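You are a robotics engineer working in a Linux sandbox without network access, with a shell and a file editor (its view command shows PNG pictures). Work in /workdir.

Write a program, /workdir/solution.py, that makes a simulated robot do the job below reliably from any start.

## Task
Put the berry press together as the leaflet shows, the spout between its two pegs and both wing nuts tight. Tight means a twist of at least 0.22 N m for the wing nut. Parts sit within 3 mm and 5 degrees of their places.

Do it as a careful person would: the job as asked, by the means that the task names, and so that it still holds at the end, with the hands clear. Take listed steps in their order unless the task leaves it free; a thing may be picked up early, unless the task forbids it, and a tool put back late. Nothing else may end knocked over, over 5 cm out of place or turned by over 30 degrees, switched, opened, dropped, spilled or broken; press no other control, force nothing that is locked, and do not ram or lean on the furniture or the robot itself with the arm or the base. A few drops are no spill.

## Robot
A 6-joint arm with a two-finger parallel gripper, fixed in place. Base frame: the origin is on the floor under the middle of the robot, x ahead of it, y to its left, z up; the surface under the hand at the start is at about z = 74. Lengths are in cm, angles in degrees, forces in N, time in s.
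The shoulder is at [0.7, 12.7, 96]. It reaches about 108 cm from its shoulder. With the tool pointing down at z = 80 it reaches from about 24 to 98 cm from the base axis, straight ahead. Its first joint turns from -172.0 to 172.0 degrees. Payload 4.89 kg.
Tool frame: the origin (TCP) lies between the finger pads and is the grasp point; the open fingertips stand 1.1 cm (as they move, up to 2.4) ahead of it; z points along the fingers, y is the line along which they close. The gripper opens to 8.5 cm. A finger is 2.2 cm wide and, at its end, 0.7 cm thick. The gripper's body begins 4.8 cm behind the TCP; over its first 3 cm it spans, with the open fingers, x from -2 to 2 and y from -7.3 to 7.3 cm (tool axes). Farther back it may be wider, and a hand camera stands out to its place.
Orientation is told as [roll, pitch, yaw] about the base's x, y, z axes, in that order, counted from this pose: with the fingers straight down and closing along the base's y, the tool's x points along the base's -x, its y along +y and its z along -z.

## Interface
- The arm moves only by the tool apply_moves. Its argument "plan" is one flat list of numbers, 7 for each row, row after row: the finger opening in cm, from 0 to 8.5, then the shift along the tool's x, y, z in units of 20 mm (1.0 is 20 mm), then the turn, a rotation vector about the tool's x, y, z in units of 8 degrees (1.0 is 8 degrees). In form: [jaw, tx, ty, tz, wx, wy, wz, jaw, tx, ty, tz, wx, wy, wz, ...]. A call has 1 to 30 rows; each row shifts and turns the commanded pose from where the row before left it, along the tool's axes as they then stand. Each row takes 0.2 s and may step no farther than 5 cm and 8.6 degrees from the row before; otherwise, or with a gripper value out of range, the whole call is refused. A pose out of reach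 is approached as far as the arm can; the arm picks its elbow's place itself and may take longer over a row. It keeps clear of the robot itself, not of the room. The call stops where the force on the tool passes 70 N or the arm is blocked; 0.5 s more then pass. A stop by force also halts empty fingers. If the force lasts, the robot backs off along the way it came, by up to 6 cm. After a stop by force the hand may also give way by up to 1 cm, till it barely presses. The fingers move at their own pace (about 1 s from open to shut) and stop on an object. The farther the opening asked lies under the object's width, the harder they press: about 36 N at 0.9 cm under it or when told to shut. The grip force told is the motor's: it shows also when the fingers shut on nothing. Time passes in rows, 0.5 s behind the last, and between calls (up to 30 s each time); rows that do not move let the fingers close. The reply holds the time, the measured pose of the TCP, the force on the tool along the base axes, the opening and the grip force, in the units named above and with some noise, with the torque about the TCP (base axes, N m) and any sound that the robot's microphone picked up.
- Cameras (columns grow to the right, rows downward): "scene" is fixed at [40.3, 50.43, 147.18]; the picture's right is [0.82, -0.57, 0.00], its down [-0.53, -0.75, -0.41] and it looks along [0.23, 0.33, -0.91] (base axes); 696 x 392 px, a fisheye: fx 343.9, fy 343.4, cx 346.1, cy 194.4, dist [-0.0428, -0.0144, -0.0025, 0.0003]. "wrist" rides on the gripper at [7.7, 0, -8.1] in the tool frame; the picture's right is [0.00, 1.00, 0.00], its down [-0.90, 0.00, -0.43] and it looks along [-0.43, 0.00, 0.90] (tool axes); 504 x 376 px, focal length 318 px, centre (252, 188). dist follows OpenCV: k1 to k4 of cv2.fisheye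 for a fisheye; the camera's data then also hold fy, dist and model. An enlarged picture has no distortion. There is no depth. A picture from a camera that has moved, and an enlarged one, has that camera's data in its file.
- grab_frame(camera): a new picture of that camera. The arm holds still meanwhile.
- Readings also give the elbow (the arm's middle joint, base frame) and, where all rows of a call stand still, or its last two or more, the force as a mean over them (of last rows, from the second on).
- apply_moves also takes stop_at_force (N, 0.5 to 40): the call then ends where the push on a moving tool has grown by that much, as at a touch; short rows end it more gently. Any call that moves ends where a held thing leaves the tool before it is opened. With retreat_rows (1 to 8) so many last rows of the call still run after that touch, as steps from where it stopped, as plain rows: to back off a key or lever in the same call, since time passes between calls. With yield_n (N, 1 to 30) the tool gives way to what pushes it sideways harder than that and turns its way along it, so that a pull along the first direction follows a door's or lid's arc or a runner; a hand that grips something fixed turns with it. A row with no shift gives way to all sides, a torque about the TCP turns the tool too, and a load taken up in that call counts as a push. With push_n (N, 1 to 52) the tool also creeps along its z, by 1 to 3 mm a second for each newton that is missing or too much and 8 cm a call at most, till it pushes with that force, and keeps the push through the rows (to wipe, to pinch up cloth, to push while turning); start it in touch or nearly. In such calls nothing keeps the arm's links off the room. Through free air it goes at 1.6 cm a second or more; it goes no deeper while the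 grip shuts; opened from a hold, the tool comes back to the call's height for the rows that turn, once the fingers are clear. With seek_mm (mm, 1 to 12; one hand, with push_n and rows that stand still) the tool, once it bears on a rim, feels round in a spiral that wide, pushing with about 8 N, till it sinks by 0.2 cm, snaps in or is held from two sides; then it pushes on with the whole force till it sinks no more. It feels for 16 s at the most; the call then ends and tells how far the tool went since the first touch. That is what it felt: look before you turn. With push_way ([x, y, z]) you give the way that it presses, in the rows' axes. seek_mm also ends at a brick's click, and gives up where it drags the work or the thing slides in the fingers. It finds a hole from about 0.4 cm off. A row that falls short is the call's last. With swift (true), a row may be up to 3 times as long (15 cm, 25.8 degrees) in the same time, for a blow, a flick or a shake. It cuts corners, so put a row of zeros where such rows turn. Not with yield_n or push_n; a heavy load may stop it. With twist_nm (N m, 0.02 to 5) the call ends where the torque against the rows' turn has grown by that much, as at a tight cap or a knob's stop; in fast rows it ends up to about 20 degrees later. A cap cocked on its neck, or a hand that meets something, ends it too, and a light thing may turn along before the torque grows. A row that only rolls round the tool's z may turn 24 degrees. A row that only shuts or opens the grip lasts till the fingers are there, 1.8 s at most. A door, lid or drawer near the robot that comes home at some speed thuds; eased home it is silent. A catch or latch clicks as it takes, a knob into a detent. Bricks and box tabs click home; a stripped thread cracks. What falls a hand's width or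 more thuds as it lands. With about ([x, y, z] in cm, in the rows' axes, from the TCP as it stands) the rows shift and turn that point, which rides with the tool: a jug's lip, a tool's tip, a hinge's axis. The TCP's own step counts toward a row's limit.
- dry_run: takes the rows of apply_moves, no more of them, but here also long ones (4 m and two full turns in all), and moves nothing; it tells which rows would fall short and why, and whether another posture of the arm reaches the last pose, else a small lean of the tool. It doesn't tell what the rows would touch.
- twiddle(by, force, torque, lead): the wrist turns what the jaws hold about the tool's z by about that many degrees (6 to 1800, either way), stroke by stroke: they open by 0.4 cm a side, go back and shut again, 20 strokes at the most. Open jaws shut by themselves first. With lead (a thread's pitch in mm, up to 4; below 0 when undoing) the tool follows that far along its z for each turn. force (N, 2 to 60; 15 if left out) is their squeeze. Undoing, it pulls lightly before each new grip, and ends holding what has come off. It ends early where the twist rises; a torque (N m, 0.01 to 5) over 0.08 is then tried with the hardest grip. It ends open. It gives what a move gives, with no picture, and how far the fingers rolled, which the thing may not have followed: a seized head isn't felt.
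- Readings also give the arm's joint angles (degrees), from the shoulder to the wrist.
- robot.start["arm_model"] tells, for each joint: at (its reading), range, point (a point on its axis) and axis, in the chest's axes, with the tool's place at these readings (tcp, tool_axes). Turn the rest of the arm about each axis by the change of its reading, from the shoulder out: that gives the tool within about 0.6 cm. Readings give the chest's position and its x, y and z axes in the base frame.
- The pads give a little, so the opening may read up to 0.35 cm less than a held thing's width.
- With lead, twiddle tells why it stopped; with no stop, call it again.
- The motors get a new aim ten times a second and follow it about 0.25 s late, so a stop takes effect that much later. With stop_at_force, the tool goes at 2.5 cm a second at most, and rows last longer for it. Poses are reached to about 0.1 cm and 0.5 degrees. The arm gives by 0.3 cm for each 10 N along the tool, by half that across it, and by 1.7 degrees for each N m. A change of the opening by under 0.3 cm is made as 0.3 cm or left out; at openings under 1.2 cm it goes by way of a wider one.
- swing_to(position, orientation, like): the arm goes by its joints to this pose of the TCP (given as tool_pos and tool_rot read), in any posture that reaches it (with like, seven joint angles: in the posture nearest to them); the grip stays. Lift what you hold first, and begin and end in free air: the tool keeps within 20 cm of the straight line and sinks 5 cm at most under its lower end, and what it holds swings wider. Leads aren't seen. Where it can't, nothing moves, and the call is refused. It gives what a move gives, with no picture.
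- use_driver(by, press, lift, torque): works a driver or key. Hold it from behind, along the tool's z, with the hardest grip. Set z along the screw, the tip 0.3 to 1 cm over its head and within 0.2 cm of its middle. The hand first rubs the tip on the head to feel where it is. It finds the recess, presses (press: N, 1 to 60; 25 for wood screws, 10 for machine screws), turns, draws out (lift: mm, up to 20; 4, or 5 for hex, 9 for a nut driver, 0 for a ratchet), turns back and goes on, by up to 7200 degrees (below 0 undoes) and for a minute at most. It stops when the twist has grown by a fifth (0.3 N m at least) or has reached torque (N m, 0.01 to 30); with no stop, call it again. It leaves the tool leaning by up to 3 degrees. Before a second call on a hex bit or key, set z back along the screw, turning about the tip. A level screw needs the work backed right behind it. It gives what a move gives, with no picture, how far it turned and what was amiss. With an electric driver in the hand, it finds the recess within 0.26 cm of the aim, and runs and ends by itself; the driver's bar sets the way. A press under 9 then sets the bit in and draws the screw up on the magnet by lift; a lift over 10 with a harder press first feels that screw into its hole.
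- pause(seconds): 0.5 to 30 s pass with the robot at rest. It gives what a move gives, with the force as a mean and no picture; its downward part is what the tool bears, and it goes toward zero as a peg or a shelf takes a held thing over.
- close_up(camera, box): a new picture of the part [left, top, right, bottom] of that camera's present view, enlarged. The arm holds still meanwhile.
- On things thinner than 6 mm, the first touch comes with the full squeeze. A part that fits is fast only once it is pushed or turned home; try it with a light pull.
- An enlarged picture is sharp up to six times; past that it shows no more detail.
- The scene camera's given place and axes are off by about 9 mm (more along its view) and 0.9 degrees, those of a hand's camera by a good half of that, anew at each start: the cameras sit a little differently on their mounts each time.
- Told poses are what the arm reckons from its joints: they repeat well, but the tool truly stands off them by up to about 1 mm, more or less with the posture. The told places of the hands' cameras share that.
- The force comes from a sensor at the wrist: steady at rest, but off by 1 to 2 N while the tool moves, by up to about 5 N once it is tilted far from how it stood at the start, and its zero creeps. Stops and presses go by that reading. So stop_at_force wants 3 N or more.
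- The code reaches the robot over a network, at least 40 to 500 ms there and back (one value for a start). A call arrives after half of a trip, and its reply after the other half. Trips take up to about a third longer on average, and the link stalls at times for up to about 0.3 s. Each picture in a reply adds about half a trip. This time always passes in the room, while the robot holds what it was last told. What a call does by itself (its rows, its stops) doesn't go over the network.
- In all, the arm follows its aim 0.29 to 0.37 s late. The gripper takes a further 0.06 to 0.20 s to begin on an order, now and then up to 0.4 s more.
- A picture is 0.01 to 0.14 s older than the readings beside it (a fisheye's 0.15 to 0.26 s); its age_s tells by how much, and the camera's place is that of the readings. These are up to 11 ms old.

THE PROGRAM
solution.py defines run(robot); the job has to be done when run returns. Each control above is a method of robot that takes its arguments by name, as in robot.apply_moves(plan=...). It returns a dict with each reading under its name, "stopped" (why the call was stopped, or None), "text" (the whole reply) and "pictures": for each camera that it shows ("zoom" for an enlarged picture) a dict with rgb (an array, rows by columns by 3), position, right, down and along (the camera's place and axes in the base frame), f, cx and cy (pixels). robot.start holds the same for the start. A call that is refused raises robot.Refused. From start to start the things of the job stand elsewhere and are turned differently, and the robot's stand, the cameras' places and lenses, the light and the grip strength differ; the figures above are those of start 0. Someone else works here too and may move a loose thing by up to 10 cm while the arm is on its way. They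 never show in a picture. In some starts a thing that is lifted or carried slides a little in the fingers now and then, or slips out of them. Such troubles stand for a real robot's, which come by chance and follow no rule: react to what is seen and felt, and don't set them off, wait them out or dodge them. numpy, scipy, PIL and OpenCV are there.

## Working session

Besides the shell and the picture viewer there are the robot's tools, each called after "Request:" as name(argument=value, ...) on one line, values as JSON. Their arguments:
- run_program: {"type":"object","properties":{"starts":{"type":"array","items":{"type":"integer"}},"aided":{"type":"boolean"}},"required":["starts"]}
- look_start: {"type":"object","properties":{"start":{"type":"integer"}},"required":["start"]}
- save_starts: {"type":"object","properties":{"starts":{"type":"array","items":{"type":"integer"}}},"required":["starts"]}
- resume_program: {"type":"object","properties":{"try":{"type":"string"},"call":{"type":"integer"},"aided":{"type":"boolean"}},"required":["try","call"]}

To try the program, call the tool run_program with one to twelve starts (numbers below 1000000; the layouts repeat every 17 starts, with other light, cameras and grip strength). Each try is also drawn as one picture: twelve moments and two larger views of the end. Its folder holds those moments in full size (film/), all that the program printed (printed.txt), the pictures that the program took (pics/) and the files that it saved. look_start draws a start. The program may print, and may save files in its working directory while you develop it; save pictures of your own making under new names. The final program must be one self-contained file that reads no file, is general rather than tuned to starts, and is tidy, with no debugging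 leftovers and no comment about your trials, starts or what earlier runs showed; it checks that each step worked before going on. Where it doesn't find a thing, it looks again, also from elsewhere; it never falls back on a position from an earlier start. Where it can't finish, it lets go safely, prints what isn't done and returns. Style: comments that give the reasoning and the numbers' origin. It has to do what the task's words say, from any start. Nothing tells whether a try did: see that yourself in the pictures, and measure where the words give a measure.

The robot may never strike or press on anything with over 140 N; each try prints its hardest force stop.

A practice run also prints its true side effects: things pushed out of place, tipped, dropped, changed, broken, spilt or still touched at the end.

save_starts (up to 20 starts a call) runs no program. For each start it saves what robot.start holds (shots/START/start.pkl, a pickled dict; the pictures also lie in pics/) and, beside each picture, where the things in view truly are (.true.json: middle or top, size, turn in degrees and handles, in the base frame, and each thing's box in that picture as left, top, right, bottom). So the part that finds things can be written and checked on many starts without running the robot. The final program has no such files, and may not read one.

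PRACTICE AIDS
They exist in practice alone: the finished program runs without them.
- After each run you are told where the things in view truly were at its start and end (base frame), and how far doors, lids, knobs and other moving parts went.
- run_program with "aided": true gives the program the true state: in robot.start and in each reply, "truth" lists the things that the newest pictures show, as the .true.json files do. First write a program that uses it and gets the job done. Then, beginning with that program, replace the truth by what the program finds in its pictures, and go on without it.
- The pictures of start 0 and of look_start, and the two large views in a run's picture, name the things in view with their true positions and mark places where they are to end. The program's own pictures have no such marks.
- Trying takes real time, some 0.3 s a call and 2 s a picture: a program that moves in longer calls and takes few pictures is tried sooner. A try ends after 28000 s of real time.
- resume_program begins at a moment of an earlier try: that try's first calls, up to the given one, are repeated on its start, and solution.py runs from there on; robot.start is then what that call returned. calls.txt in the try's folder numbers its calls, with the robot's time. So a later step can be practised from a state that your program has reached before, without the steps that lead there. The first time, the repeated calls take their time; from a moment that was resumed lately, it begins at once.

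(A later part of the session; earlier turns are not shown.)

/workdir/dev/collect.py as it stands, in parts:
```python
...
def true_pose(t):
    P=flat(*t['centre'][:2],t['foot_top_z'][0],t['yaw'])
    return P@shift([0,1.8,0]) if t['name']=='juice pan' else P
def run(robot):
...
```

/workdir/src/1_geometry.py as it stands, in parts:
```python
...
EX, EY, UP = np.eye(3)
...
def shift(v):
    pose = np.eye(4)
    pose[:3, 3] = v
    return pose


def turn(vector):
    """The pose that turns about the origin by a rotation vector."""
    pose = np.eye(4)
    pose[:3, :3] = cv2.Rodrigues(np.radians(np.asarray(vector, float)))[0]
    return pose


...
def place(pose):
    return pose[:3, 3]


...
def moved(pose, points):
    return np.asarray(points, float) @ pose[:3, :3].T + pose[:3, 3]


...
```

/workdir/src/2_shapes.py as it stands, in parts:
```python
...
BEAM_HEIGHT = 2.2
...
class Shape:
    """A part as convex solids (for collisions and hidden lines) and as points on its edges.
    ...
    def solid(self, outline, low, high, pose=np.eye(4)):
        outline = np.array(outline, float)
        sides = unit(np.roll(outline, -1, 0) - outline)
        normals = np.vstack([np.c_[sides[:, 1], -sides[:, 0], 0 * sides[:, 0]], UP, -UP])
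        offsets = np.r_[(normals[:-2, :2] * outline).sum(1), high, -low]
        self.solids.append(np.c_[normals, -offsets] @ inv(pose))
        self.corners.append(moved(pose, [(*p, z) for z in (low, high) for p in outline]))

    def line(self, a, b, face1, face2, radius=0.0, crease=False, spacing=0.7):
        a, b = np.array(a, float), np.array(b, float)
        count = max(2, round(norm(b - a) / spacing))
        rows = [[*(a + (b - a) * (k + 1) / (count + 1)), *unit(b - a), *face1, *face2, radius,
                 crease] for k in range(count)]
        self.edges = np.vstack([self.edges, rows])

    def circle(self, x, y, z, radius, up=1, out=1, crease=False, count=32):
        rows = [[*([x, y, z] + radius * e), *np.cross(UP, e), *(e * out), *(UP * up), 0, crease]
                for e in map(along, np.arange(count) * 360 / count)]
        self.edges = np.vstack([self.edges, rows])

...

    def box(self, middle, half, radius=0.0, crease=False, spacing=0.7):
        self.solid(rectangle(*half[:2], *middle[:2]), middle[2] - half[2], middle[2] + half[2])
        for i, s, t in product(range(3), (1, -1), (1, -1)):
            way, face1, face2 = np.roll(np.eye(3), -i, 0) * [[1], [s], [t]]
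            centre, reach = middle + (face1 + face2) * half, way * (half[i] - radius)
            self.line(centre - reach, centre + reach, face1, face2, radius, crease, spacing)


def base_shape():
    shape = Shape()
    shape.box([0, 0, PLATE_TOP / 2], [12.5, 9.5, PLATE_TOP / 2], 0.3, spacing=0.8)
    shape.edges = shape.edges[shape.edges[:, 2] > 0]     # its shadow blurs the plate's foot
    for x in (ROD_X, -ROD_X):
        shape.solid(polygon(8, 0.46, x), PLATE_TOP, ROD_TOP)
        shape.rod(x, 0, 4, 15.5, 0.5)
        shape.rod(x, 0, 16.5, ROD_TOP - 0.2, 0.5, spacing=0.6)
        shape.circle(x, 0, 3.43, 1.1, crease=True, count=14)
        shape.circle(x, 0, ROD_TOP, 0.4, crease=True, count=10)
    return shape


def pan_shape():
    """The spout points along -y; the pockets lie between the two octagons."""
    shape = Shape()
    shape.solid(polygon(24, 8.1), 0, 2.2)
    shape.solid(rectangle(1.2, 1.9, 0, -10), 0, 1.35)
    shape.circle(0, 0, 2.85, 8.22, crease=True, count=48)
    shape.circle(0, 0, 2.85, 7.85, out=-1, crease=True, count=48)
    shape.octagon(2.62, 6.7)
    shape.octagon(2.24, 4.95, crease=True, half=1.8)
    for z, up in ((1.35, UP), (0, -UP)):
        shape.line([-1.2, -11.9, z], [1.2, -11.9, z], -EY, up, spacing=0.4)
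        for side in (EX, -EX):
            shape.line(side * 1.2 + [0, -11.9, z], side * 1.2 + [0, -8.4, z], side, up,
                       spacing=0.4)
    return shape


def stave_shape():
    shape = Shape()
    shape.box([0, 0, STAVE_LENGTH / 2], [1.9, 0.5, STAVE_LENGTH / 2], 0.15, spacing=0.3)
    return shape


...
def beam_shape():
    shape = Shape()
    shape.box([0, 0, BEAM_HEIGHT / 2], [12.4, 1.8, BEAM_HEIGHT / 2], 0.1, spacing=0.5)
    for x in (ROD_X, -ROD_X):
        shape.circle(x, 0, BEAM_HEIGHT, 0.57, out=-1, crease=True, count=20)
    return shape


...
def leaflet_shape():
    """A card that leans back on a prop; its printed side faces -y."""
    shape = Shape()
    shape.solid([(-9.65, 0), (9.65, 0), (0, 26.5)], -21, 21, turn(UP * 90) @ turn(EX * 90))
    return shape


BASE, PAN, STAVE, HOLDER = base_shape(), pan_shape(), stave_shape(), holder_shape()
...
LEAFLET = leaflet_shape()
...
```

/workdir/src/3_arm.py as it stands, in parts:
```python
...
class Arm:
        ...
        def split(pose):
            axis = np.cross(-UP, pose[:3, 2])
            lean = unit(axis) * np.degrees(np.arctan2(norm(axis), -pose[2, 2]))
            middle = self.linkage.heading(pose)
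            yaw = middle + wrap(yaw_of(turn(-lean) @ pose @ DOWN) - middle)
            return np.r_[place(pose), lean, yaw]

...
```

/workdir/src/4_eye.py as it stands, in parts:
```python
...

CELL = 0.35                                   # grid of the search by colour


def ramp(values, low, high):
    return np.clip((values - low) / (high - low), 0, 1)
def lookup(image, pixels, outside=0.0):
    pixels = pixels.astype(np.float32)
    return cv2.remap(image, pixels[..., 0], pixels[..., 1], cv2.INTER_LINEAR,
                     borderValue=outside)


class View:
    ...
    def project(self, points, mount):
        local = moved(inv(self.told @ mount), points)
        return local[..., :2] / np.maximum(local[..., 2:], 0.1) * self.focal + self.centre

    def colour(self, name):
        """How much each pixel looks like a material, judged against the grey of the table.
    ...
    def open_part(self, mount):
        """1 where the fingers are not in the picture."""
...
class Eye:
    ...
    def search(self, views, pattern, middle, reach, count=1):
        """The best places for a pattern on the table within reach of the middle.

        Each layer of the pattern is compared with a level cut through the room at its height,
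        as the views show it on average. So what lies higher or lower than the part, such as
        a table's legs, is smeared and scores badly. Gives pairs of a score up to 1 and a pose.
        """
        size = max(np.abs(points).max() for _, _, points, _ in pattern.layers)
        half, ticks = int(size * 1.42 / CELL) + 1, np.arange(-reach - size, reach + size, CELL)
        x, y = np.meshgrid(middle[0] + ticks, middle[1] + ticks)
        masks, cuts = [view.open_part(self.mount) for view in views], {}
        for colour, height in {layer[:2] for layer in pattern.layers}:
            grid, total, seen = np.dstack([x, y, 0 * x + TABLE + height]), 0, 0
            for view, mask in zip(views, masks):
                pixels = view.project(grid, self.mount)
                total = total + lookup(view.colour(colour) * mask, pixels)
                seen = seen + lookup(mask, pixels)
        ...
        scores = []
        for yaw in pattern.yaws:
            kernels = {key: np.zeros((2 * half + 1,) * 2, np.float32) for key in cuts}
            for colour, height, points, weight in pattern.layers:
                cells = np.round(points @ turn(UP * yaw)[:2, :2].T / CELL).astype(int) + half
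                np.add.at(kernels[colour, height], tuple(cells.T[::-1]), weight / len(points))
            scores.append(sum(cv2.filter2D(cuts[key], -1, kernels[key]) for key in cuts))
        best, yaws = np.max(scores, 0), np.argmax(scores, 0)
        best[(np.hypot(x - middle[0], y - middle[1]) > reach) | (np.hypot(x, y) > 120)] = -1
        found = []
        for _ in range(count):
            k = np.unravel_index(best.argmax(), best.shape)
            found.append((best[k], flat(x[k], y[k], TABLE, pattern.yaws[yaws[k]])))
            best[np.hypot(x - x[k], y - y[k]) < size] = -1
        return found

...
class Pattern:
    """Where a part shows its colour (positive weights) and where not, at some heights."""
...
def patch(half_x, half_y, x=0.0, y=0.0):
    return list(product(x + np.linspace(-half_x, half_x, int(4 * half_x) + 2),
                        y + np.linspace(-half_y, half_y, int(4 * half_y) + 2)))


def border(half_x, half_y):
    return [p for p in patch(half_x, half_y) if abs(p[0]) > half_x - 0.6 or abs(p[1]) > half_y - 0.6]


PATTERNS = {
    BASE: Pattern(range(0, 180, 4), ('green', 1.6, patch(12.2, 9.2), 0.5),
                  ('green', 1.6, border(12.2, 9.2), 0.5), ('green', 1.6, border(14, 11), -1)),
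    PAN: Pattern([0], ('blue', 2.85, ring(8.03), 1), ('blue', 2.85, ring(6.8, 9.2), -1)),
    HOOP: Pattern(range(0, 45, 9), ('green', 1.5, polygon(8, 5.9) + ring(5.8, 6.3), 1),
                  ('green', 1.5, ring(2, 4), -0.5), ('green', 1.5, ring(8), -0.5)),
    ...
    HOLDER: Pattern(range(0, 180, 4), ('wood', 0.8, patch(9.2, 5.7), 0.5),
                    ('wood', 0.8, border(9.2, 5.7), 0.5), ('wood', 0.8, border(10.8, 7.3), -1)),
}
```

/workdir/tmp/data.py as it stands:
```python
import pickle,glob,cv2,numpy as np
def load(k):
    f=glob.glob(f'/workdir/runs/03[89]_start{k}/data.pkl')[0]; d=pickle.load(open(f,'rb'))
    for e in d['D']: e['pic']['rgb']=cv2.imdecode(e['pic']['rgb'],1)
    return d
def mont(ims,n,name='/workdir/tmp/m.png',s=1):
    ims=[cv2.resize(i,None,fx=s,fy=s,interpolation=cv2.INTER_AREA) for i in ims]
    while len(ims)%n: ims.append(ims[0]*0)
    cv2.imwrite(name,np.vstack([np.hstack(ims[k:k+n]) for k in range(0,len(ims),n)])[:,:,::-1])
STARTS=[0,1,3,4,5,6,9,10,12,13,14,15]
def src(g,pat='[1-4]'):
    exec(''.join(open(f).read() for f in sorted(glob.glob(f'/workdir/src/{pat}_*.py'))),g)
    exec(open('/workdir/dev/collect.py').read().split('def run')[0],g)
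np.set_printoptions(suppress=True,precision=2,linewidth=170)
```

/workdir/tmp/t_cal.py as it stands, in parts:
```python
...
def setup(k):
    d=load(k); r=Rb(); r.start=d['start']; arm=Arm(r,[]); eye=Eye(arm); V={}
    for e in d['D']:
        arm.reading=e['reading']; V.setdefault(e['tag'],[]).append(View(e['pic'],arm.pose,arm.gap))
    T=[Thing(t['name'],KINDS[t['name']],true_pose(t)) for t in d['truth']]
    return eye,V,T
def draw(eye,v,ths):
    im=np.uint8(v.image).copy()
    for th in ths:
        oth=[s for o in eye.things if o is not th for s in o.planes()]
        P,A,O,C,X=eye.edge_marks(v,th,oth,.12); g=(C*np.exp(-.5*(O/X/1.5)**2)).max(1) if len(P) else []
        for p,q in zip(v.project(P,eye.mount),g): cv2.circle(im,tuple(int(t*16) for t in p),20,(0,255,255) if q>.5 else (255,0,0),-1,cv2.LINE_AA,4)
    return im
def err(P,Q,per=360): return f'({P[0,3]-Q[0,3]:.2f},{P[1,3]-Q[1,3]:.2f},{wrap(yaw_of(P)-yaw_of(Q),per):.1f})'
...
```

View /workdir/tmp/m.png

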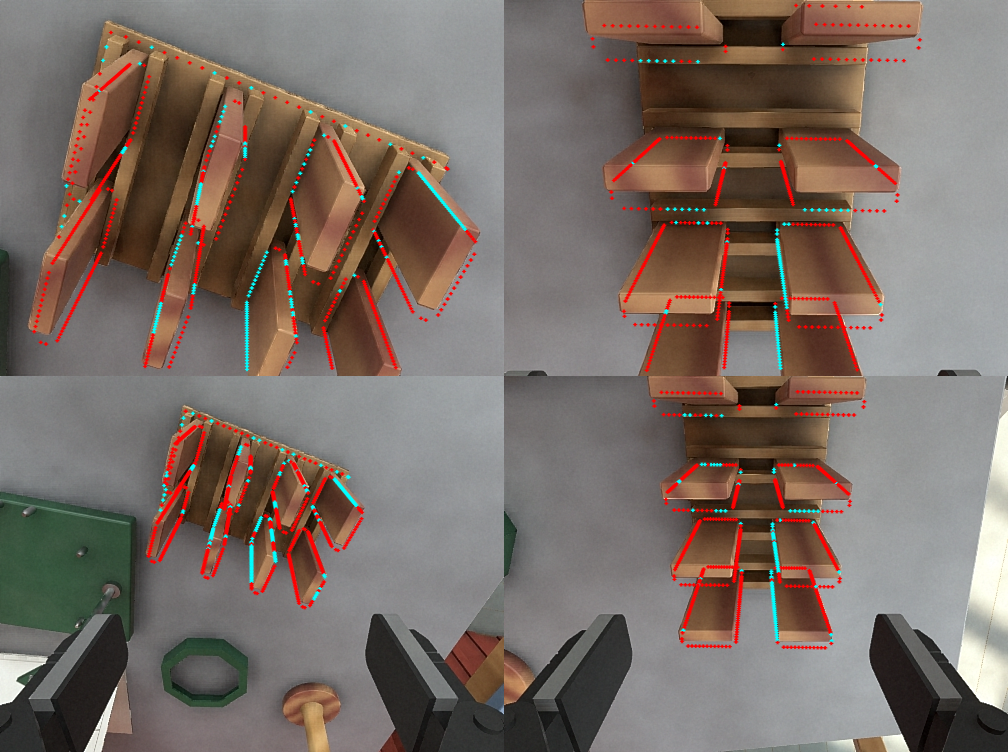

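```bash
cd /workdir; cat > tmp/t_y.py <<'E'
exec(open('tmp/t_cal.py').read().split("if __name__")[0])
M=pickle.load(open('tmp/mounts.pkl','rb')); I=[]
for k in (0,4,9,14):
    eye,V,T=setup(k); eye.mount=M[k]
    I+=[draw(eye,v,[t for t in T if t.shape is PAN]) for v in V['pan'][:1]]
for k in (0,4,9,14):
    eye,V,T=setup(k); eye.mount=M[k]
    L=[t for t in T if t.shape is LEAFLET][0]
    vs=sorted(V['survey'],key=lambda v:abs(v.project(place(L.pose),eye.mount)[0]-252))[:2]
    for v in vs:
        im=np.uint8(v.image).copy(); P=v.project(moved(L.pose,L.shape.corners[0]),eye.mount)
        for a,b in ((0,1),(1,2),(2,0),(3,4),(4,5),(5,3),(0,3),(1,4),(2,5)): cv2.line(im,tuple(int(x) for x in P[a]),tuple(int(x) for x in P[b]),(255,0,0),1)
        I.append(im)
mont(I,4)
E
python3 tmp/t_y.py
```

```text
(no output)
```

View /workdir/tmp/m.png

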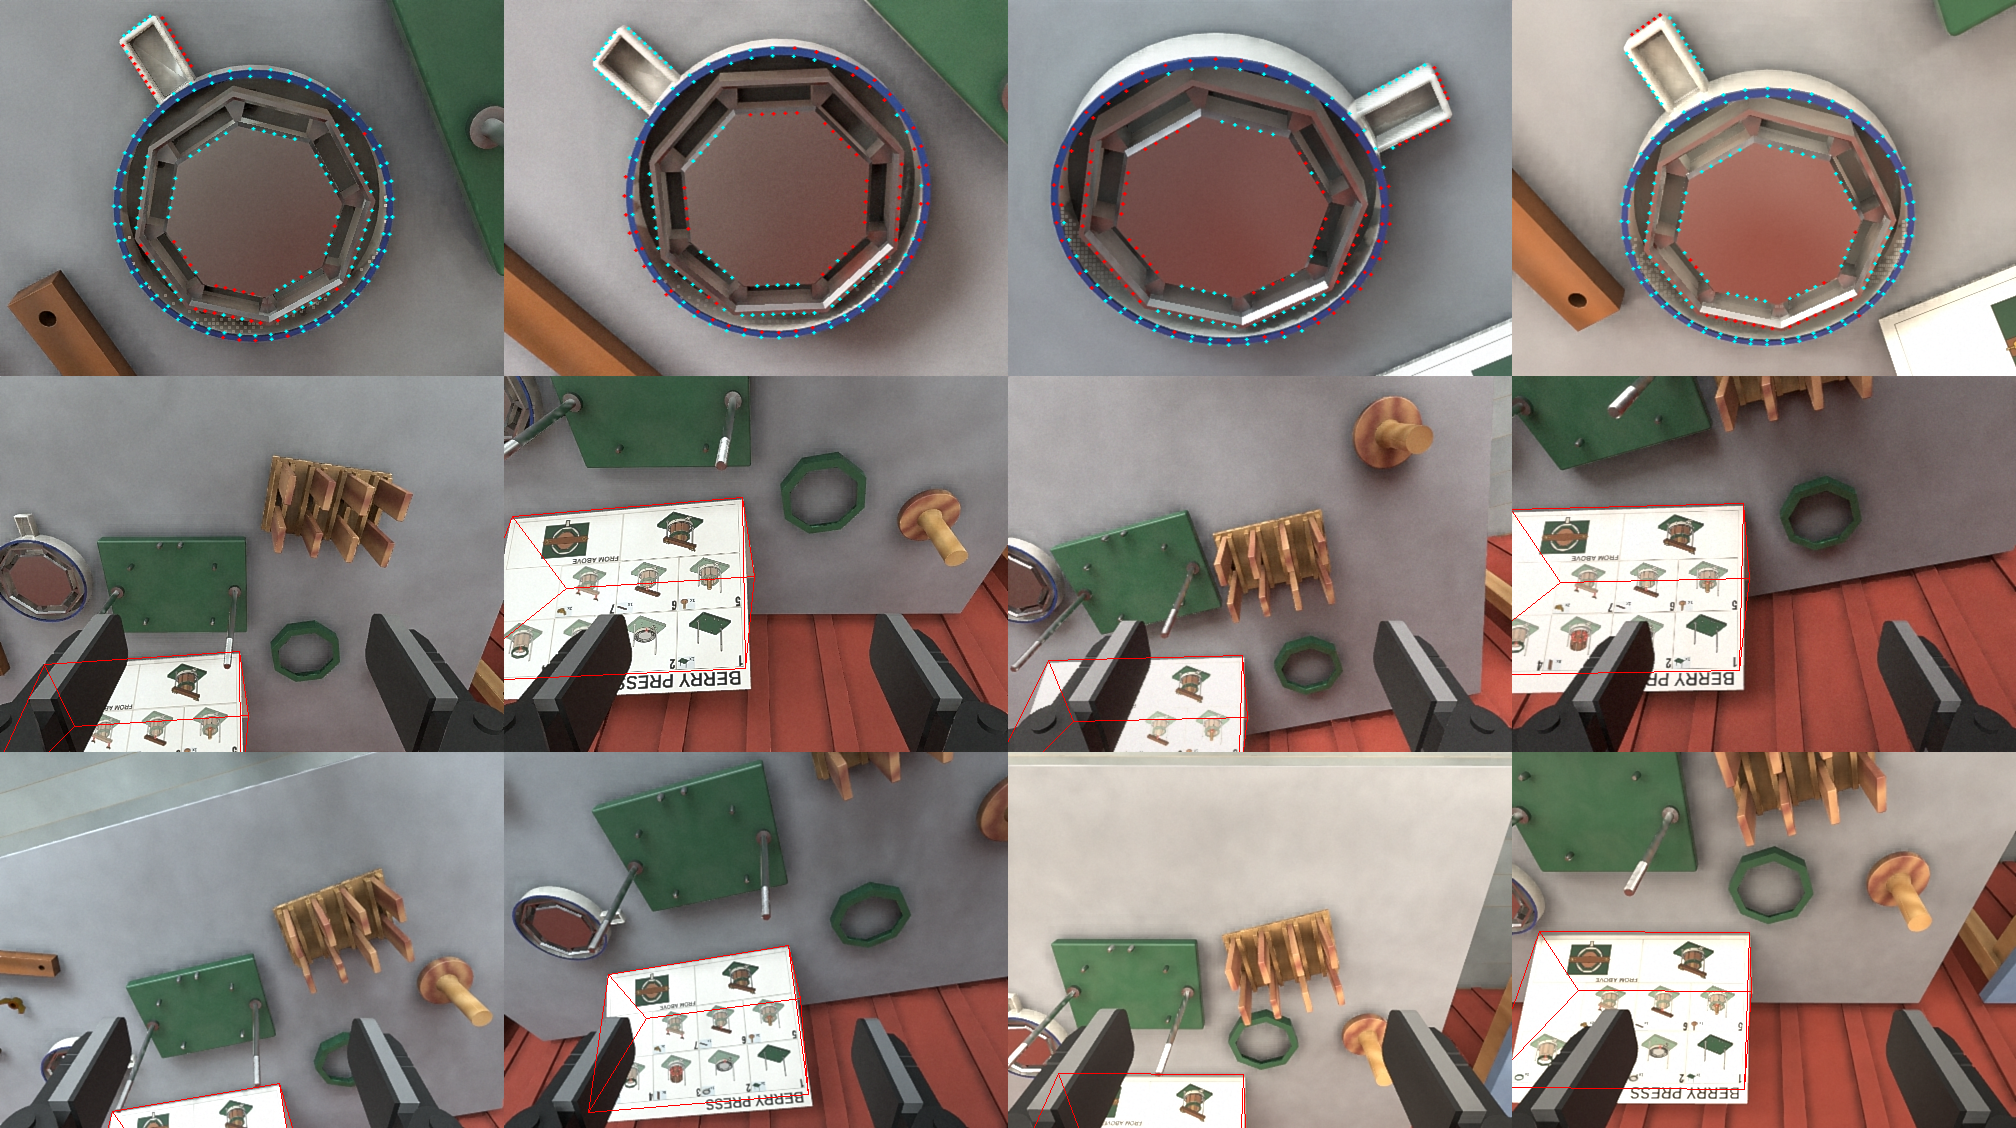

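```bash
cd /workdir; python3 - <<'E'
import re
s=open('src/2_shapes.py').read()
s=s.replace('''    shape.circle(0, 0, 2.85, 8.22, crease=True, count=48)
    shape.circle(0, 0, 2.85, 7.85, out=-1, crease=True, count=48)''','''    shape.circle(0, 0, 2.85, 8.22, crease=True, count=40)
    shape.circle(0, 0, 2.85, 7.85, out=-1, crease=True, count=40)''')
s=s.replace('''        shape.line([-1.2, -11.9, z], [1.2, -11.9, z], -EY, up, spacing=0.4)
        for side in (EX, -EX):
            shape.line(side * 1.2 + [0, -11.9, z], side * 1.2 + [0, -8.4, z], side, up,
                       spacing=0.4)
''','''        shape.line([-1.2, -11.9, z], [1.2, -11.9, z], -EY, up, spacing=0.17)
        for side in (EX, -EX):                # dense, since only the spout tells the pan's turn
            shape.line(side * 1.2 + [0, -11.9, z], side * 1.2 + [0, -8.4, z], side, up,
                       spacing=0.17)
''')
s=s.replace('''    shape.box([0, 0, BEAM_HEIGHT / 2], [12.4, 1.8, BEAM_HEIGHT / 2], 0.1, spacing=0.5)
''','''    shape.box([0, 0, BEAM_HEIGHT / 2], [12.4, 1.8, BEAM_HEIGHT / 2], 0.1, spacing=(0.9, 0.25, 0.4))
''')
s=s.replace('''            self.line(centre - reach, centre + reach, face1, face2, radius, crease, spacing)''','''            self.line(centre - reach, centre + reach, face1, face2, radius, crease, spacing[i])''')
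s=s.replace("def box(self, middle, half, radius=0.0, crease=False, spacing=0.7):","def box(self, middle, half, radius=0.0, crease=False, spacing=(0.8, 0.8, 0.8)):")
s=s.replace("PLATE_TOP / 2], 0.3, spacing=0.8)","PLATE_TOP / 2], 0.3)")
s=s.replace("STAVE_LENGTH / 2], 0.15, spacing=0.3)","STAVE_LENGTH / 2], 0.15,\n              spacing=(0.2, 0.15, 0.5))")
s=s.replace('''    """A card that leans back on a prop; its printed side faces -y."""
    shape = Shape()
    shape.solid([(-9.65, 0), (9.65, 0), (0, 26.5)], -21, 21, turn(UP * 90) @ turn(EX * 90))
''','''    """An A3 card that leans back on a prop; its printed side faces -y."""
    shape = Shape()
    shape.solid([(0, 0), (19.3, 0), (13.5, 26.5)], -21, 21, turn(UP * 90) @ turn(EX * 90))
''')
open('src/2_shapes.py','w').write(s)
s=open('src/4_eye.py').read()
s=s.replace('''CELL = 0.35                                   # grid of the search by colour


''','')
s=s.replace('''        half, ticks = int(size * 1.42 / CELL) + 1, np.arange(-reach - size, reach + size, CELL)''','''        cell = max(0.35, size / 32)
        half, ticks = int(size * 1.42 / cell) + 1, np.arange(-reach - size, reach + size, cell)''').replace('/ CELL)','/ cell)')
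s=s.replace('''border(10.8, 7.3), -1)),
''','''border(10.8, 7.3), -1)),
    LEAFLET: Pattern(range(0, 360, 5),
                     *[('white', 2 * y, patch(20, 0, 0, y), 1 / 3) for y in (0.7, 6.5, 12.7)],
                     *[('white', 2 * y, patch(0.6, 0, -23, y) + patch(0.6, 0, 23, y), -1 / 6)
                       for y in (0.7, 6.5, 12.7)],
                     ('white', 1.4, patch(20, 0, 0, -2), -1 / 4),
                     ('white', 25.4, patch(20, 0, 0, 15.5), -1 / 4)),
''')
s=s.replace("| (np.hypot(x, y) > 120)","| (np.hypot(x, y) > 125)")
open('src/4_eye.py','w').write(s)
s=open('dev/collect.py').read()
s=s.replace("    return P@shift([0,1.8,0]) if t['name']=='juice pan' else P","    return P@shift({'juice pan':[0,1.8,0],'leaflet':[0,-9.65,0]}.get(t['name'],[0,0,0]))")
open('dev/collect.py','w').write(s)
E
cat > tmp/t_y.py <<'E'
exec(open('tmp/t_cal.py').read().split("if __name__")[0])
M=pickle.load(open('tmp/mounts.pkl','rb')); I=[]
for k in STARTS:
    eye,V,T=setup(k); eye.mount=M[k]; t0=time.time()
    L=[t for t in T if t.shape is LEAFLET][0]
    G=eye.search(V['survey'],PATTERNS[LEAFLET],[35,0],95,3)
    print(k,[f'{s:.2f}'+err(P,L.pose) for s,P in G],f'{time.time()-t0:.1f}')
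    v=sorted(V['survey'][6:],key=lambda v:abs(v.project(place(L.pose),eye.mount)[0]-252))[0]
    im=np.uint8(v.image).copy(); P=v.project(moved(L.pose,L.shape.corners[0]),eye.mount)
    for a,b in ((0,1),(1,2),(2,0),(3,4),(4,5),(5,3),(0,3),(1,4),(2,5)): cv2.line(im,tuple(int(x) for x in P[a]),tuple(int(x) for x in P[b]),(255,0,0),1)
    I+=[im,np.uint8(np.dstack([v.colour('white')]*3)*255)]
mont(I,6,s=.6)
E
python3 tmp/t_y.py
```

```text
0 ['0.50(0.79,-0.28,-0.0)', '0.39(-0.68,28.48,-95.0)', '0.33(19.23,-15.77,70.0)'] 1.0
1 ['0.45(-0.49,0.32,1.0)', '0.38(29.75,1.06,-179.0)', '0.31(-2.70,24.66,-84.0)'] 1.0
3 ['0.43(0.81,-0.30,0.0)', '0.32(-84.00,-4.73,-180.0)', '0.31(-17.63,14.45,-75.0)'] 0.9
4 ['0.50(-0.15,0.20,3.0)', '0.34(24.93,14.22,-92.0)', '0.33(3.54,24.54,-82.0)'] 0.9
5 ['0.41(3.45,2.72,1.0)', '0.28(7.14,27.80,-84.0)', '0.27(27.79,-7.60,81.0)'] 0.9
6 ['0.50(-0.95,0.47,-1.0)', '0.37(26.34,-4.70,44.0)', '0.30(20.44,18.90,-91.0)'] 0.9
9 ['0.49(4.21,-0.69,1.0)', '0.30(-0.21,25.86,-99.0)', '0.26(-19.39,2.26,1.0)'] 0.9
10 ['0.52(0.38,-0.53,3.0)', '0.36(-3.31,25.28,-87.0)', '0.27(-23.22,8.32,-77.0)'] 0.9
12 ['0.50(0.41,0.10,2.0)', '0.35(10.73,-26.45,62.0)', '0.28(25.48,-8.01,152.0)'] 0.9
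13 ['0.46(0.09,0.28,-0.0)', '0.37(24.43,-9.31,50.0)', '0.23(9.68,22.40,80.0)'] 0.9
14 ['0.42(-15.56,10.29,-80.0)', '0.35(6.56,-0.04,-105.0)', '0.30(-61.29,-5.94,95.0)'] 0.9
15 ['0.46(3.76,2.53,2.0)', '0.33(1.54,27.61,-98.0)', '0.32(24.41,-9.27,67.0)'] 0.9
```

View /workdir/tmp/m.png

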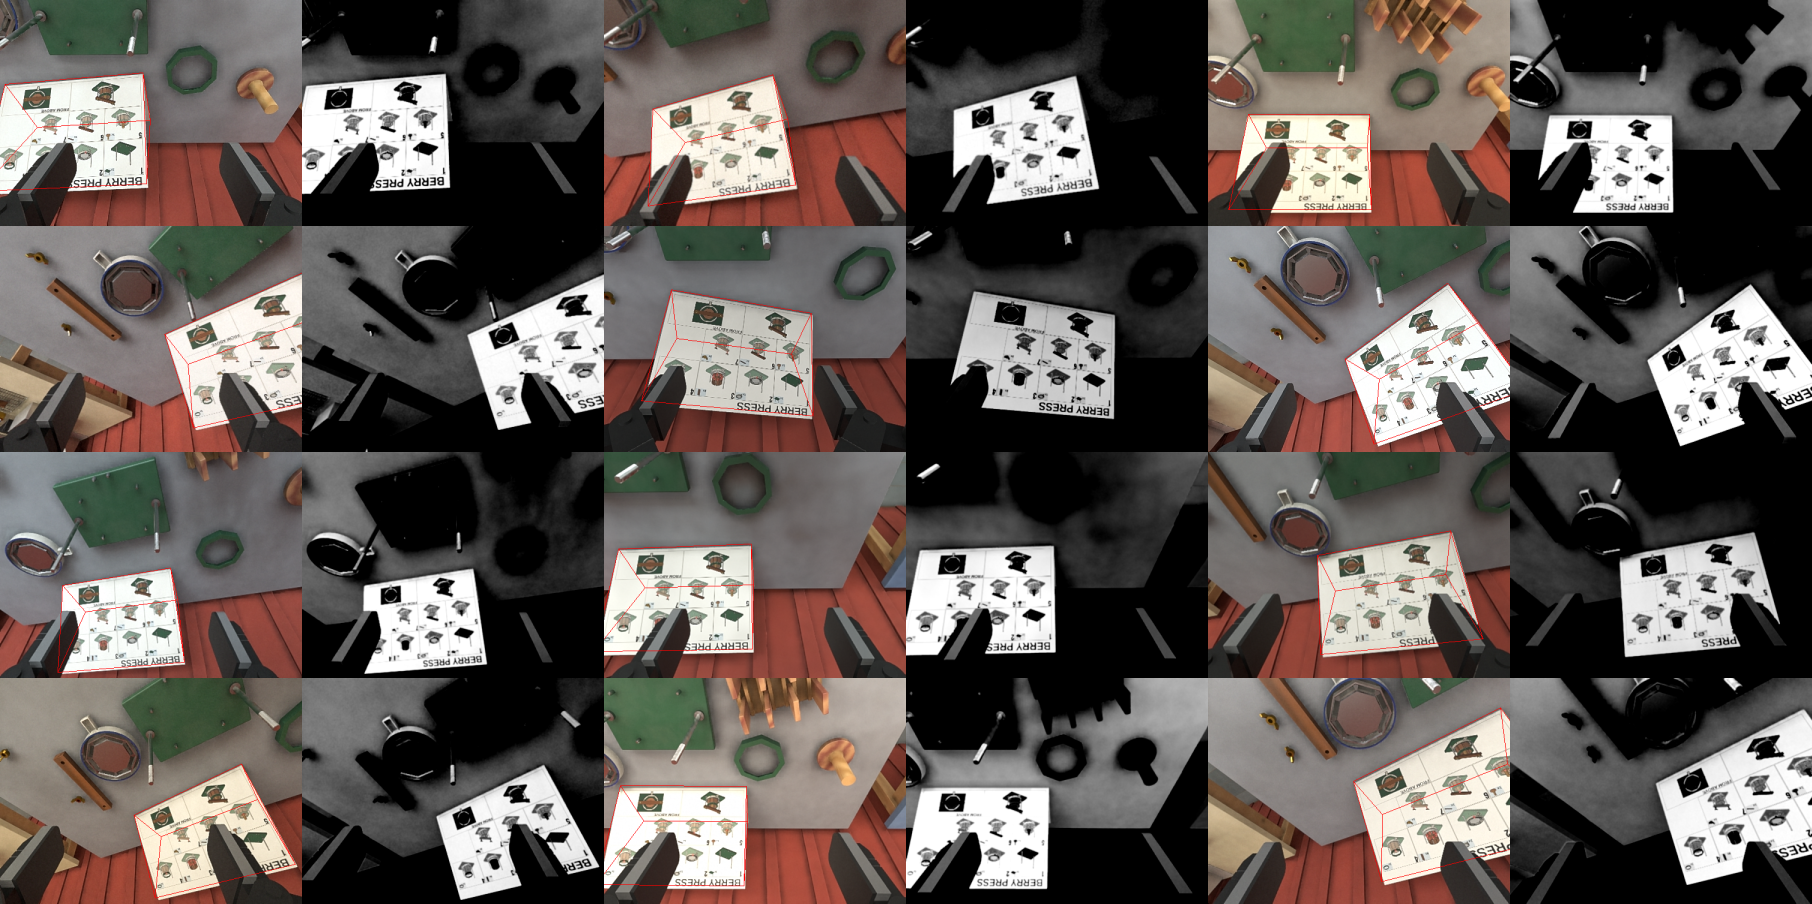

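```bash
cd /workdir; cat > tmp/t_y.py <<'E'
exec(open('tmp/t_cal.py').read().split("if __name__")[0])
M=pickle.load(open('tmp/mounts.pkl','rb')); I=[]
for k in (1,5,12,14):
    eye,V,T=setup(k); eye.mount=M[k]; t0=time.time()
    L=[t for t in T if t.shape is LEAFLET][0]
    x,y=np.meshgrid(np.arange(-25,25,.1),np.arange(15,-1,-.05)); G=moved(L.pose,np.dstack([x,y,y*26.5/13.5]))
    tot=0;se=0;tg=0
    for v in V['survey']:
        px=v.project(G,eye.mount); m=lookup(v.open_part(eye.mount),px); tot=tot+lookup(v.image,px)*m[...,None]; se=se+m; tg=tg+lookup(v.colour('green'),px)*m
    im=np.uint8(tot/(se[...,None]+1e-3)); g=np.uint8(np.dstack([tg/(se+1e-3)]*3)*255)
    I+=[im,g]
mont(I,4)
E
python3 tmp/t_y.py
```

```text
(no output)
```

View /workdir/tmp/m.png

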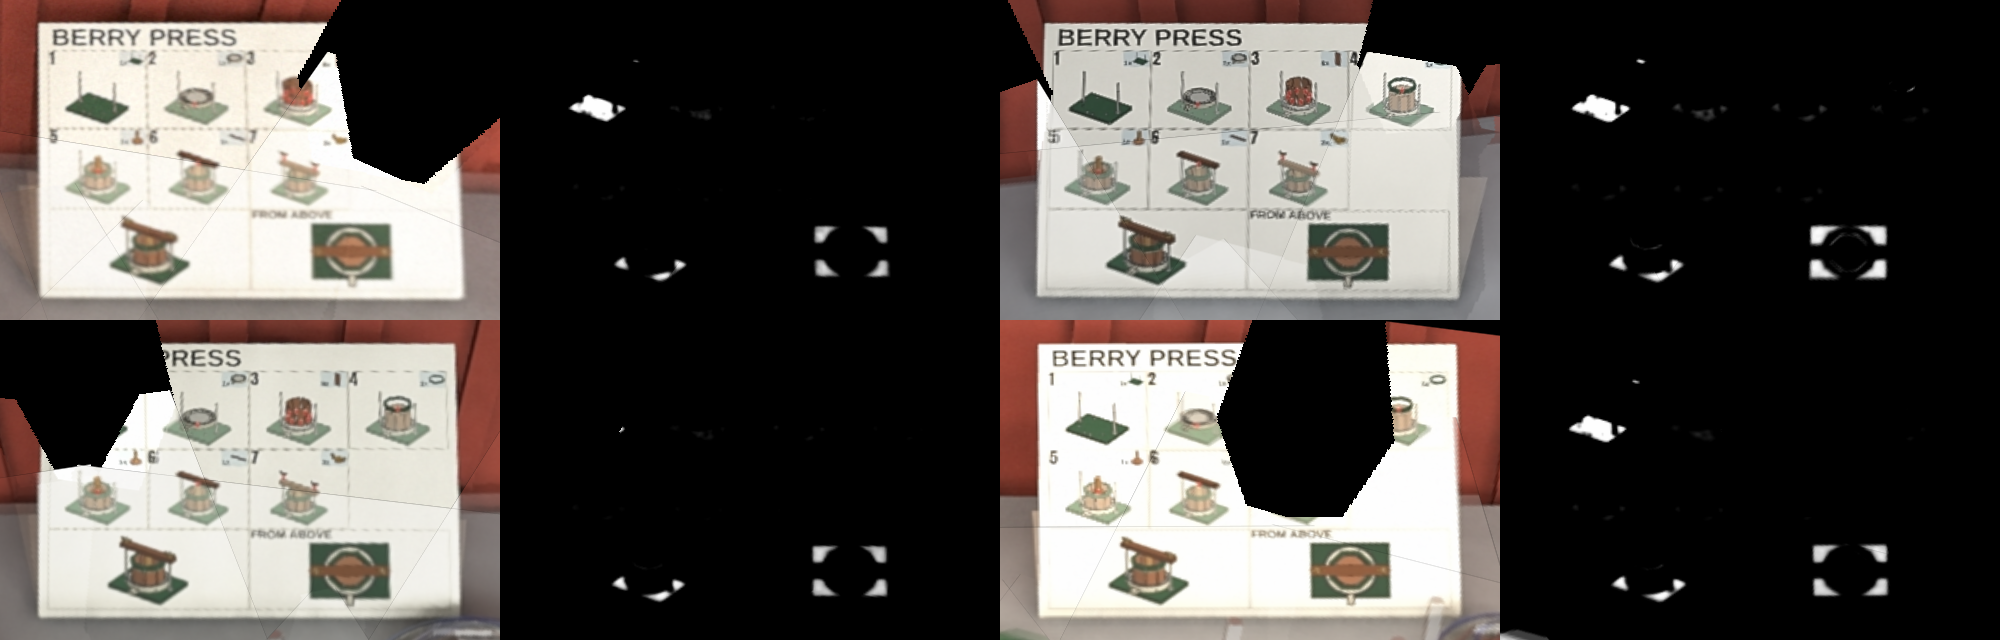

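```bash
cd /workdir; python3 - <<'E'
s=open('src/4_eye.py').read()
i=s.index('    LEAFLET: Pattern')
s=s[:i]+'''    LEAFLET: Pattern(range(0, 360, 4),        # a white card with three dark drawings on it
                     ('white', 4.6, [p for x in (-18, 0, 18) for p in patch(2.5, 0.5, x, 2.3)], 0.6),
                     ('white', 4.6, patch(2.5, 0.5, -10, 2.3) + patch(3, 0.5, 10, 2.3), -0.6),
                     ('white', 4.6, patch(0.6, 0.5, -23, 2.3) + patch(0.6, 0.5, 23, 2.3), -0.2),
                     ('white', 19, patch(0.6, 0.3, -19.8, 9.6) + patch(0.6, 0.3, 19.8, 9.6), 0.4),
                     ('white', 19, [(-15.3, 9.6), (-23, 9.6), (23, 9.6)], -0.3)),
}
'''
open('src/4_eye.py','w').write(s)
E
cat > tmp/t_y.py <<'E'
exec(open('tmp/t_cal.py').read().split("if __name__")[0])
M=pickle.load(open('tmp/mounts.pkl','rb')); I=[]
for k in STARTS:
    eye,V,T=setup(k); t0=time.time()
    L=[t for t in T if t.shape is LEAFLET][0]; H=[t for t in T if t.shape is HOLDER][0]
    G=eye.search(V['survey'],PATTERNS[LEAFLET],[35,0],95,2)
    G2=eye.search(V['survey'],PATTERNS[HOLDER],[35,0],95,2)
    print(k,[f'{s:.2f}'+err(P,L.pose) for s,P in G],[f'{s:.2f}'+err(P,H.pose,180) for s,P in G2],f'{time.time()-t0:.1f}')
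E
python3 tmp/t_y.py
```

```text
0 ['0.85(0.05,-0.28,4.0)', '0.53(20.70,21.84,172.0)'] ['0.73(-0.00,-0.25,-2.0)', '0.36(14.70,41.75,-50.0)'] 1.7
1 ['0.67(-0.49,1.06,2.0)', '0.47(20.16,18.76,-130.0)'] ['0.70(-0.10,0.65,1.0)', '0.32(4.80,-60.60,-59.0)'] 1.7
3 ['0.70(0.07,-1.04,1.0)', '0.32(-7.30,21.82,-111.0)'] ['0.74(0.30,-0.30,-1.0)', '0.35(-0.75,36.45,-25.0)'] 1.6
4 ['0.83(-0.88,0.20,3.0)', '0.42(33.78,-6.43,-165.0)'] ['0.75(-0.10,0.35,0.0)', '0.33(-13.05,-58.45,84.0)'] 1.6
5 ['0.71(0.50,-0.23,0.0)', '0.42(12.30,-31.20,-24.0)'] ['0.74(0.10,-1.05,-2.0)', '0.38(-41.20,18.55,-90.0)'] 1.5
6 ['0.81(0.53,1.20,1.0)', '0.34(24.87,0.47,57.0)'] ['0.73(0.10,0.75,0.0)', '0.35(16.20,31.55,-68.0)'] 1.6
9 ['0.59(-1.69,0.04,-5.0)', '0.35(3.47,33.23,-165.0)'] ['0.75(0.70,-0.55,-2.0)', '0.34(-10.50,-60.40,-26.0)'] 1.6
10 ['0.85(0.38,0.95,3.0)', '0.44(17.34,17.91,179.0)'] ['0.75(0.50,0.55,2.0)', '0.32(19.05,-40.75,-6.0)'] 1.6
12 ['0.74(-1.81,-0.64,4.0)', '0.33(-26.88,-27.19,120.0)'] ['0.73(-0.75,-0.20,0.0)', '0.33(29.00,18.00,-44.0)'] 1.6
13 ['0.78(-0.65,-1.93,4.0)', '0.34(22.22,-7.83,-172.0)'] ['0.63(0.35,-1.20,2.0)', '0.33(64.05,-33.75,50.0)'] 1.7
14 ['0.81(-0.08,-0.78,5.0)', '0.45(-42.11,10.29,1.0)'] ['0.71(0.05,-0.05,-2.0)', '0.33(77.05,-70.75,74.0)'] 1.7
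15 ['0.77(0.81,0.32,2.0)', '0.39(22.93,18.76,162.0)'] ['0.72(0.20,0.35,-1.0)', '0.34(-35.85,26.95,83.0)'] 1.6
```

```bash
cd /workdir; ls runs/035_start0 runs/027_start0 | head -40; ls -t tmp/*.py | head -50 | tr '\n' ' '; cat tmp/mk.sh; grep -l "twist_nm" tmp/*.py; 
```

```text
runs/027_start0:
calls.txt
film
film.png
pics
printed.txt
solution.py

runs/035_start0:
calls.txt
film
film.png
n0.pkl
n0.png
n1.pkl
n1.png
n2.pkl
n2.png
n_open.pkl
n_open.png
n_shut.pkl
n_shut.png
pics
printed.txt
solution.py
tmp/t_y.py tmp/t_parts.py tmp/t_cal.py tmp/t_x.py tmp/t_cal3.py tmp/t_cal2.py tmp/t_col.py tmp/data.py tmp/t_ik.py tmp/fd3.py tmp/fd2.py tmp/fitdims.py tmp/ortho.py tmp/ba.py tmp/mont.py tmp/ov.py #!/bin/bash
# usage: mk.sh  < body
cat lib2.py - > solution.py
```

```bash
cd /workdir; tail -12 runs/035_start0/calls.txt | cut -c1-250; tail -30 runs/036_start0/printed.txt | cut -c1-220; echo; tail -30 runs/027_start0/printed.txt | cut -c1-220
```

```text
440 866.2 s apply_moves
441 868.0 s apply_moves
442 869.8 s apply_moves
443 871.5 s apply_moves
444 873.3 s apply_moves
445 875.1 s apply_moves
446 876.9 s apply_moves
447 878.7 s apply_moves
448 879.9 s apply_moves
449 881.0 s apply_moves
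450 882.2 s apply_moves
451 882.4 s grab_frame
3.6 [0.54, 0.41, 0.43, 0.43] [0.9, 0.0, -0.5] 2.16 []
     beam [58.6, 39.6, 91.9] -45.0 0      nut [66.0, 32.2, 94.2] -151.0 0      nut [51.3, 47.0, 94.2] 41.0 0     base [58.7, 39.6, 84.8] -45.0 0
-1.4 [0.57, 0.57, 0.46, 0.53] [1.0, -1.4, -0.2] 2.16 []
-6.2 [0.65, 0.61, 0.56, 0.46] [1.9, 0.2, -0.4] 2.16 []
     beam [58.6, 39.6, 91.9] -45.0 0      nut [66.0, 32.2, 94.2] -151.0 0      nut [51.3, 47.0, 94.2] 32.0 0     base [58.7, 39.6, 84.8] -45.0 0
-11.0 [0.79, 0.66, 0.64, 0.53] [-1.2, -1.8, -0.1] 2.16 []
-15.9 [0.87, 0.74, 0.67, 0.63] [0.0, -1.6, -0.3] 2.16 []
     beam [58.6, 39.6, 91.9] -45.0 0      nut [66.0, 32.2, 94.2] -151.0 0      nut [51.3, 47.0, 94.2] 22.0 0     base [58.7, 39.6, 84.8] -45.0 0
-21.1 [0.97, 0.83, 0.75, 0.61] [1.8, 0.0, -0.1] 2.2 []
-25.8 [1.05, 0.89, 0.83, 0.68] [-1.9, -2.2, -0.4] 2.2 []
     beam [58.6, 39.6, 91.9] -45.0 0      nut [66.0, 32.2, 94.2] -151.0 0      nut [51.3, 47.0, 94.2] 13.0 0     base [58.7, 39.6, 84.8] -45.0 0
-30.6 [1.14, 0.99, 0.92, 0.8] [-1.4, -1.5, 1.3] 2.2 []
-35.6 [1.3, 1.06, 0.97, 0.86] [1.4, -0.5, -0.2] 2.2 []
     beam [58.6, 39.6, 91.9] -45.0 0      nut [66.0, 32.2, 94.2] -151.0 0      nut [51.3, 47.0, 94.2] 3.0 0     base [58.7, 39.6, 84.8] -45.0 0
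-40.3 [1.28, 1.11, 0.97, 0.9] [-1.7, -1.8, 1.0] 2.24 []
-45.4 [1.42, 1.29, 1.12, 1.02] [0.3, -1.0, -0.6] 2.24 []
     beam [58.6, 39.6, 91.9] -45.0 0      nut [66.0, 32.2, 94.2] -151.0 0      nut [51.3, 47.0, 94.2] -6.0 0     base [58.7, 39.6, 84.8] -45.0 0
-50.5 [1.45, 1.27, 1.09, 1.0] [2.3, -0.2, -0.1] 2.24 []
-55.3 [1.47, 1.27, 1.1, 1.1] [-0.7, -1.3, 0.6] 2.24 []
     beam [58.6, 39.6, 91.9] -45.0 0      nut [66.0, 32.2, 94.2] -151.0 0      nut [51.3, 47.0, 94.2] -16.0 0     base [58.7, 39.6, 84.8] -45.0 0
-60.1 [1.47, 1.27, 1.16, 1.17] [0.5, -1.0, 0.2] 2.28 []
-65.2 [1.58, 1.33, 1.17, 1.14] [0.6, 0.0, -0.4] 2.37 []
     beam [58.6, 39.6, 91.9] -45.0 0      nut [66.0, 32.2, 94.2] -151.0 0      nut [51.4, 47.0, 94.2] -24.0 0     base [58.7, 39.6, 84.8] -45.0 0
-70.0 [1.54, 1.32, 1.21, 1.23] [0.3, 0.2, 0.8] 2.39 []
-75.2 [1.67, 1.46, 1.25, 1.19] [-1.2, 0.8, -0.4] 2.48 []
     beam [58.6, 39.6, 91.9] -45.0 0      nut [66.0, 32.2, 94.2] -151.0 0      nut [51.4, 47.0, 94.2] -33.0 0     base [58.7, 39.6, 84.8] -45.0 0
-80.0 [1.75, 1.37, 1.27, 1.27] [0.3, -0.1, -0.4] 2.52 []
-85.0 [1.6, 1.36, 1.29, 1.26] [-2.7, 1.9, 2.1] 2.56 []
     beam [58.6, 39.6, 91.9] -46.0 0      nut [66.0, 32.2, 94.2] -151.0 0      nut [51.4, 47.0, 94.2] -41.0 0     base [58.7, 39.6, 84.8] -45.0 0
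     beam [58.6, 39.6, 91.9] -46.0 0      nut [66.0, 32.2, 94.2] -151.0 0      nut [51.4, 47.0, 94.2] -41.0 0     base [58.7, 39.6, 84.8] -45.0 0

press p [-6.01  0.01 90.68] F [-3.6 -3.6 22.2] M [-0.18  0.02  0.02] 
      -0:0.09/0 -135:-0.08/1 -45:0.01/0 -90:-0.02/1 135:0.09/0 179:0.03/0 45:0.08/0 89:0.01/0 hoop(0.14,0.12,87.2 w-45 t0)
up p [-5.94  0.02 92.  ] F [-0.2  0.5  0.4] M [-0.07 -0.03 -0.03] 
      -0:0.09/0 -135:-0.08/1 -45:0.01/0 -90:-0.02/1 135:-0.01/0 179:0.03/0 45:0.08/0 89:0.01/0 hoop(0.14,0.12,87.2 w-45 t0)
press p [ 6.01  0.06 90.68] F [ 1.1 -4.  21.7] M [-0.1  -0.01  0.08] 
      -0:0.09/1 -135:-0.08/1 -45:0.01/1 -89:-0.09/1 135:-0.01/0 179:-0.11/1 45:0.08/1 89:0.08/1 hoop(0.21,0.19,87.2 w-45 t1)
up p [ 5.87  0.01 91.97] F [-0.2  0.4 -0.7] M [-0.06 -0.04  0.  ] 
      -0:0.09/0 -135:-0.08/1 -180:-0.04/1 -45:0.01/0 -90:-0.02/1 135:-0.01/0 45:0.08/0 89:0.01/0 hoop(0.14,0.12,87.2 w-44 t0)
open 0 8.16 0.0 p [-0.03 -0.06 88.35] F [ 0.3  0.1 -1.5] M [-0.03  0.04  0.  ] 
      -0:0.09/0 -135:0.02/0 -45:0.01/0 -89:0.05/0 135:-0.01/0 179:0.03/0 45:0.08/0 90:-0.06/0 hoop(-0.00,0.12,87.2 w-45 t0)
      -0:0.09/0 -135:0.02/0 -45:0.01/0 -89:0.05/0 135:-0.01/0 179:0.03/0 45:0.08/0 90:-0.06/0 hoop(-0.00,0.12,87.2 w-45 t0)
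open -0.15 8.16 0.1 p [-0.11 -0.06 88.39] F [-0.1  0.1 -0.4] M [-0.03  0.01  0.01] 
      -135:0.02/0 -45:0.01/0 -89:0.05/0 0:0.02/0 135:-0.01/0 179:0.03/0 45:0.08/0 91:0.01/0 hoop(-0.07,0.05,87.2 w-45 t0)
      -0:0.09/0 -135:0.02/0 -45:0.01/0 -90:-0.02/0 135:-0.01/0 179:0.03/0 45:0.08/0 90:-0.06/0 hoop(-0.00,0.12,87.2 w-45 t0)
open -0.3 8.2 0.0 p [-0.33 -0.08 88.32] F [-0.6  0.2 -1.6] M [-0.04 -0.08  0.  ] 
      -0:-0.05/1 -135:0.02/0 -45:-0.09/1 -90:-0.02/1 135:-0.01/0 179:0.17/2 45:-0.02/0 91:0.01/1 z82.6 hoop(-0.29,0.12,87.3 w-46 t1)
      -135:0.02/0 -45:-0.09/1 -90:-0.02/1 0:0.02/0 135:-0.01/0 179:0.03/0 45:0.08/0 91:0.01/0 hoop(-0.15,0.12,87.2 w-46 t0)
open -0.45 8.2 0.0 p [-0.39 -0.07 88.37] F [-0.1  0.2 -2. ] M [-0.04 -0.05 -0.01] 
      -135:0.02/0 -45:-0.09/2 -90:-0.02/1 0:-0.12/1 135:0.09/0 179:0.17/2 45:-0.02/0 91:-0.06/1 z82.6 hoop(-0.36,0.19,87.3 w-46 t1)
      -135:0.02/0 -45:-0.09/1 -90:-0.02/1 0:0.02/0 135:0.09/0 179:0.03/1 45:-0.02/0 91:0.01/0 hoop(-0.15,0.12,87.2 w-46 t0)
open -0.6 8.2 0.1 p [-0.58 -0.   88.37] F [ 0.   0.3 -1.2] M [-0.02  0.01 -0.02] 
      -0:-0.19/2 -135:0.02/0 -45:-0.19/2 -90:-0.02/1 135:0.09/0 179:0.17/3 45:-0.02/1 92:0.01/2 z82.8 hoop(-0.50,0.19,87.4 w-46 t2)
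      -0:-0.05/0 -135:0.02/0 -45:-0.09/1 -90:-0.02/1 135:0.09/0 179:0.03/1 45:-0.02/0 91:0.01/0 hoop(-0.15,0.12,87.2 w-46 t0)
```

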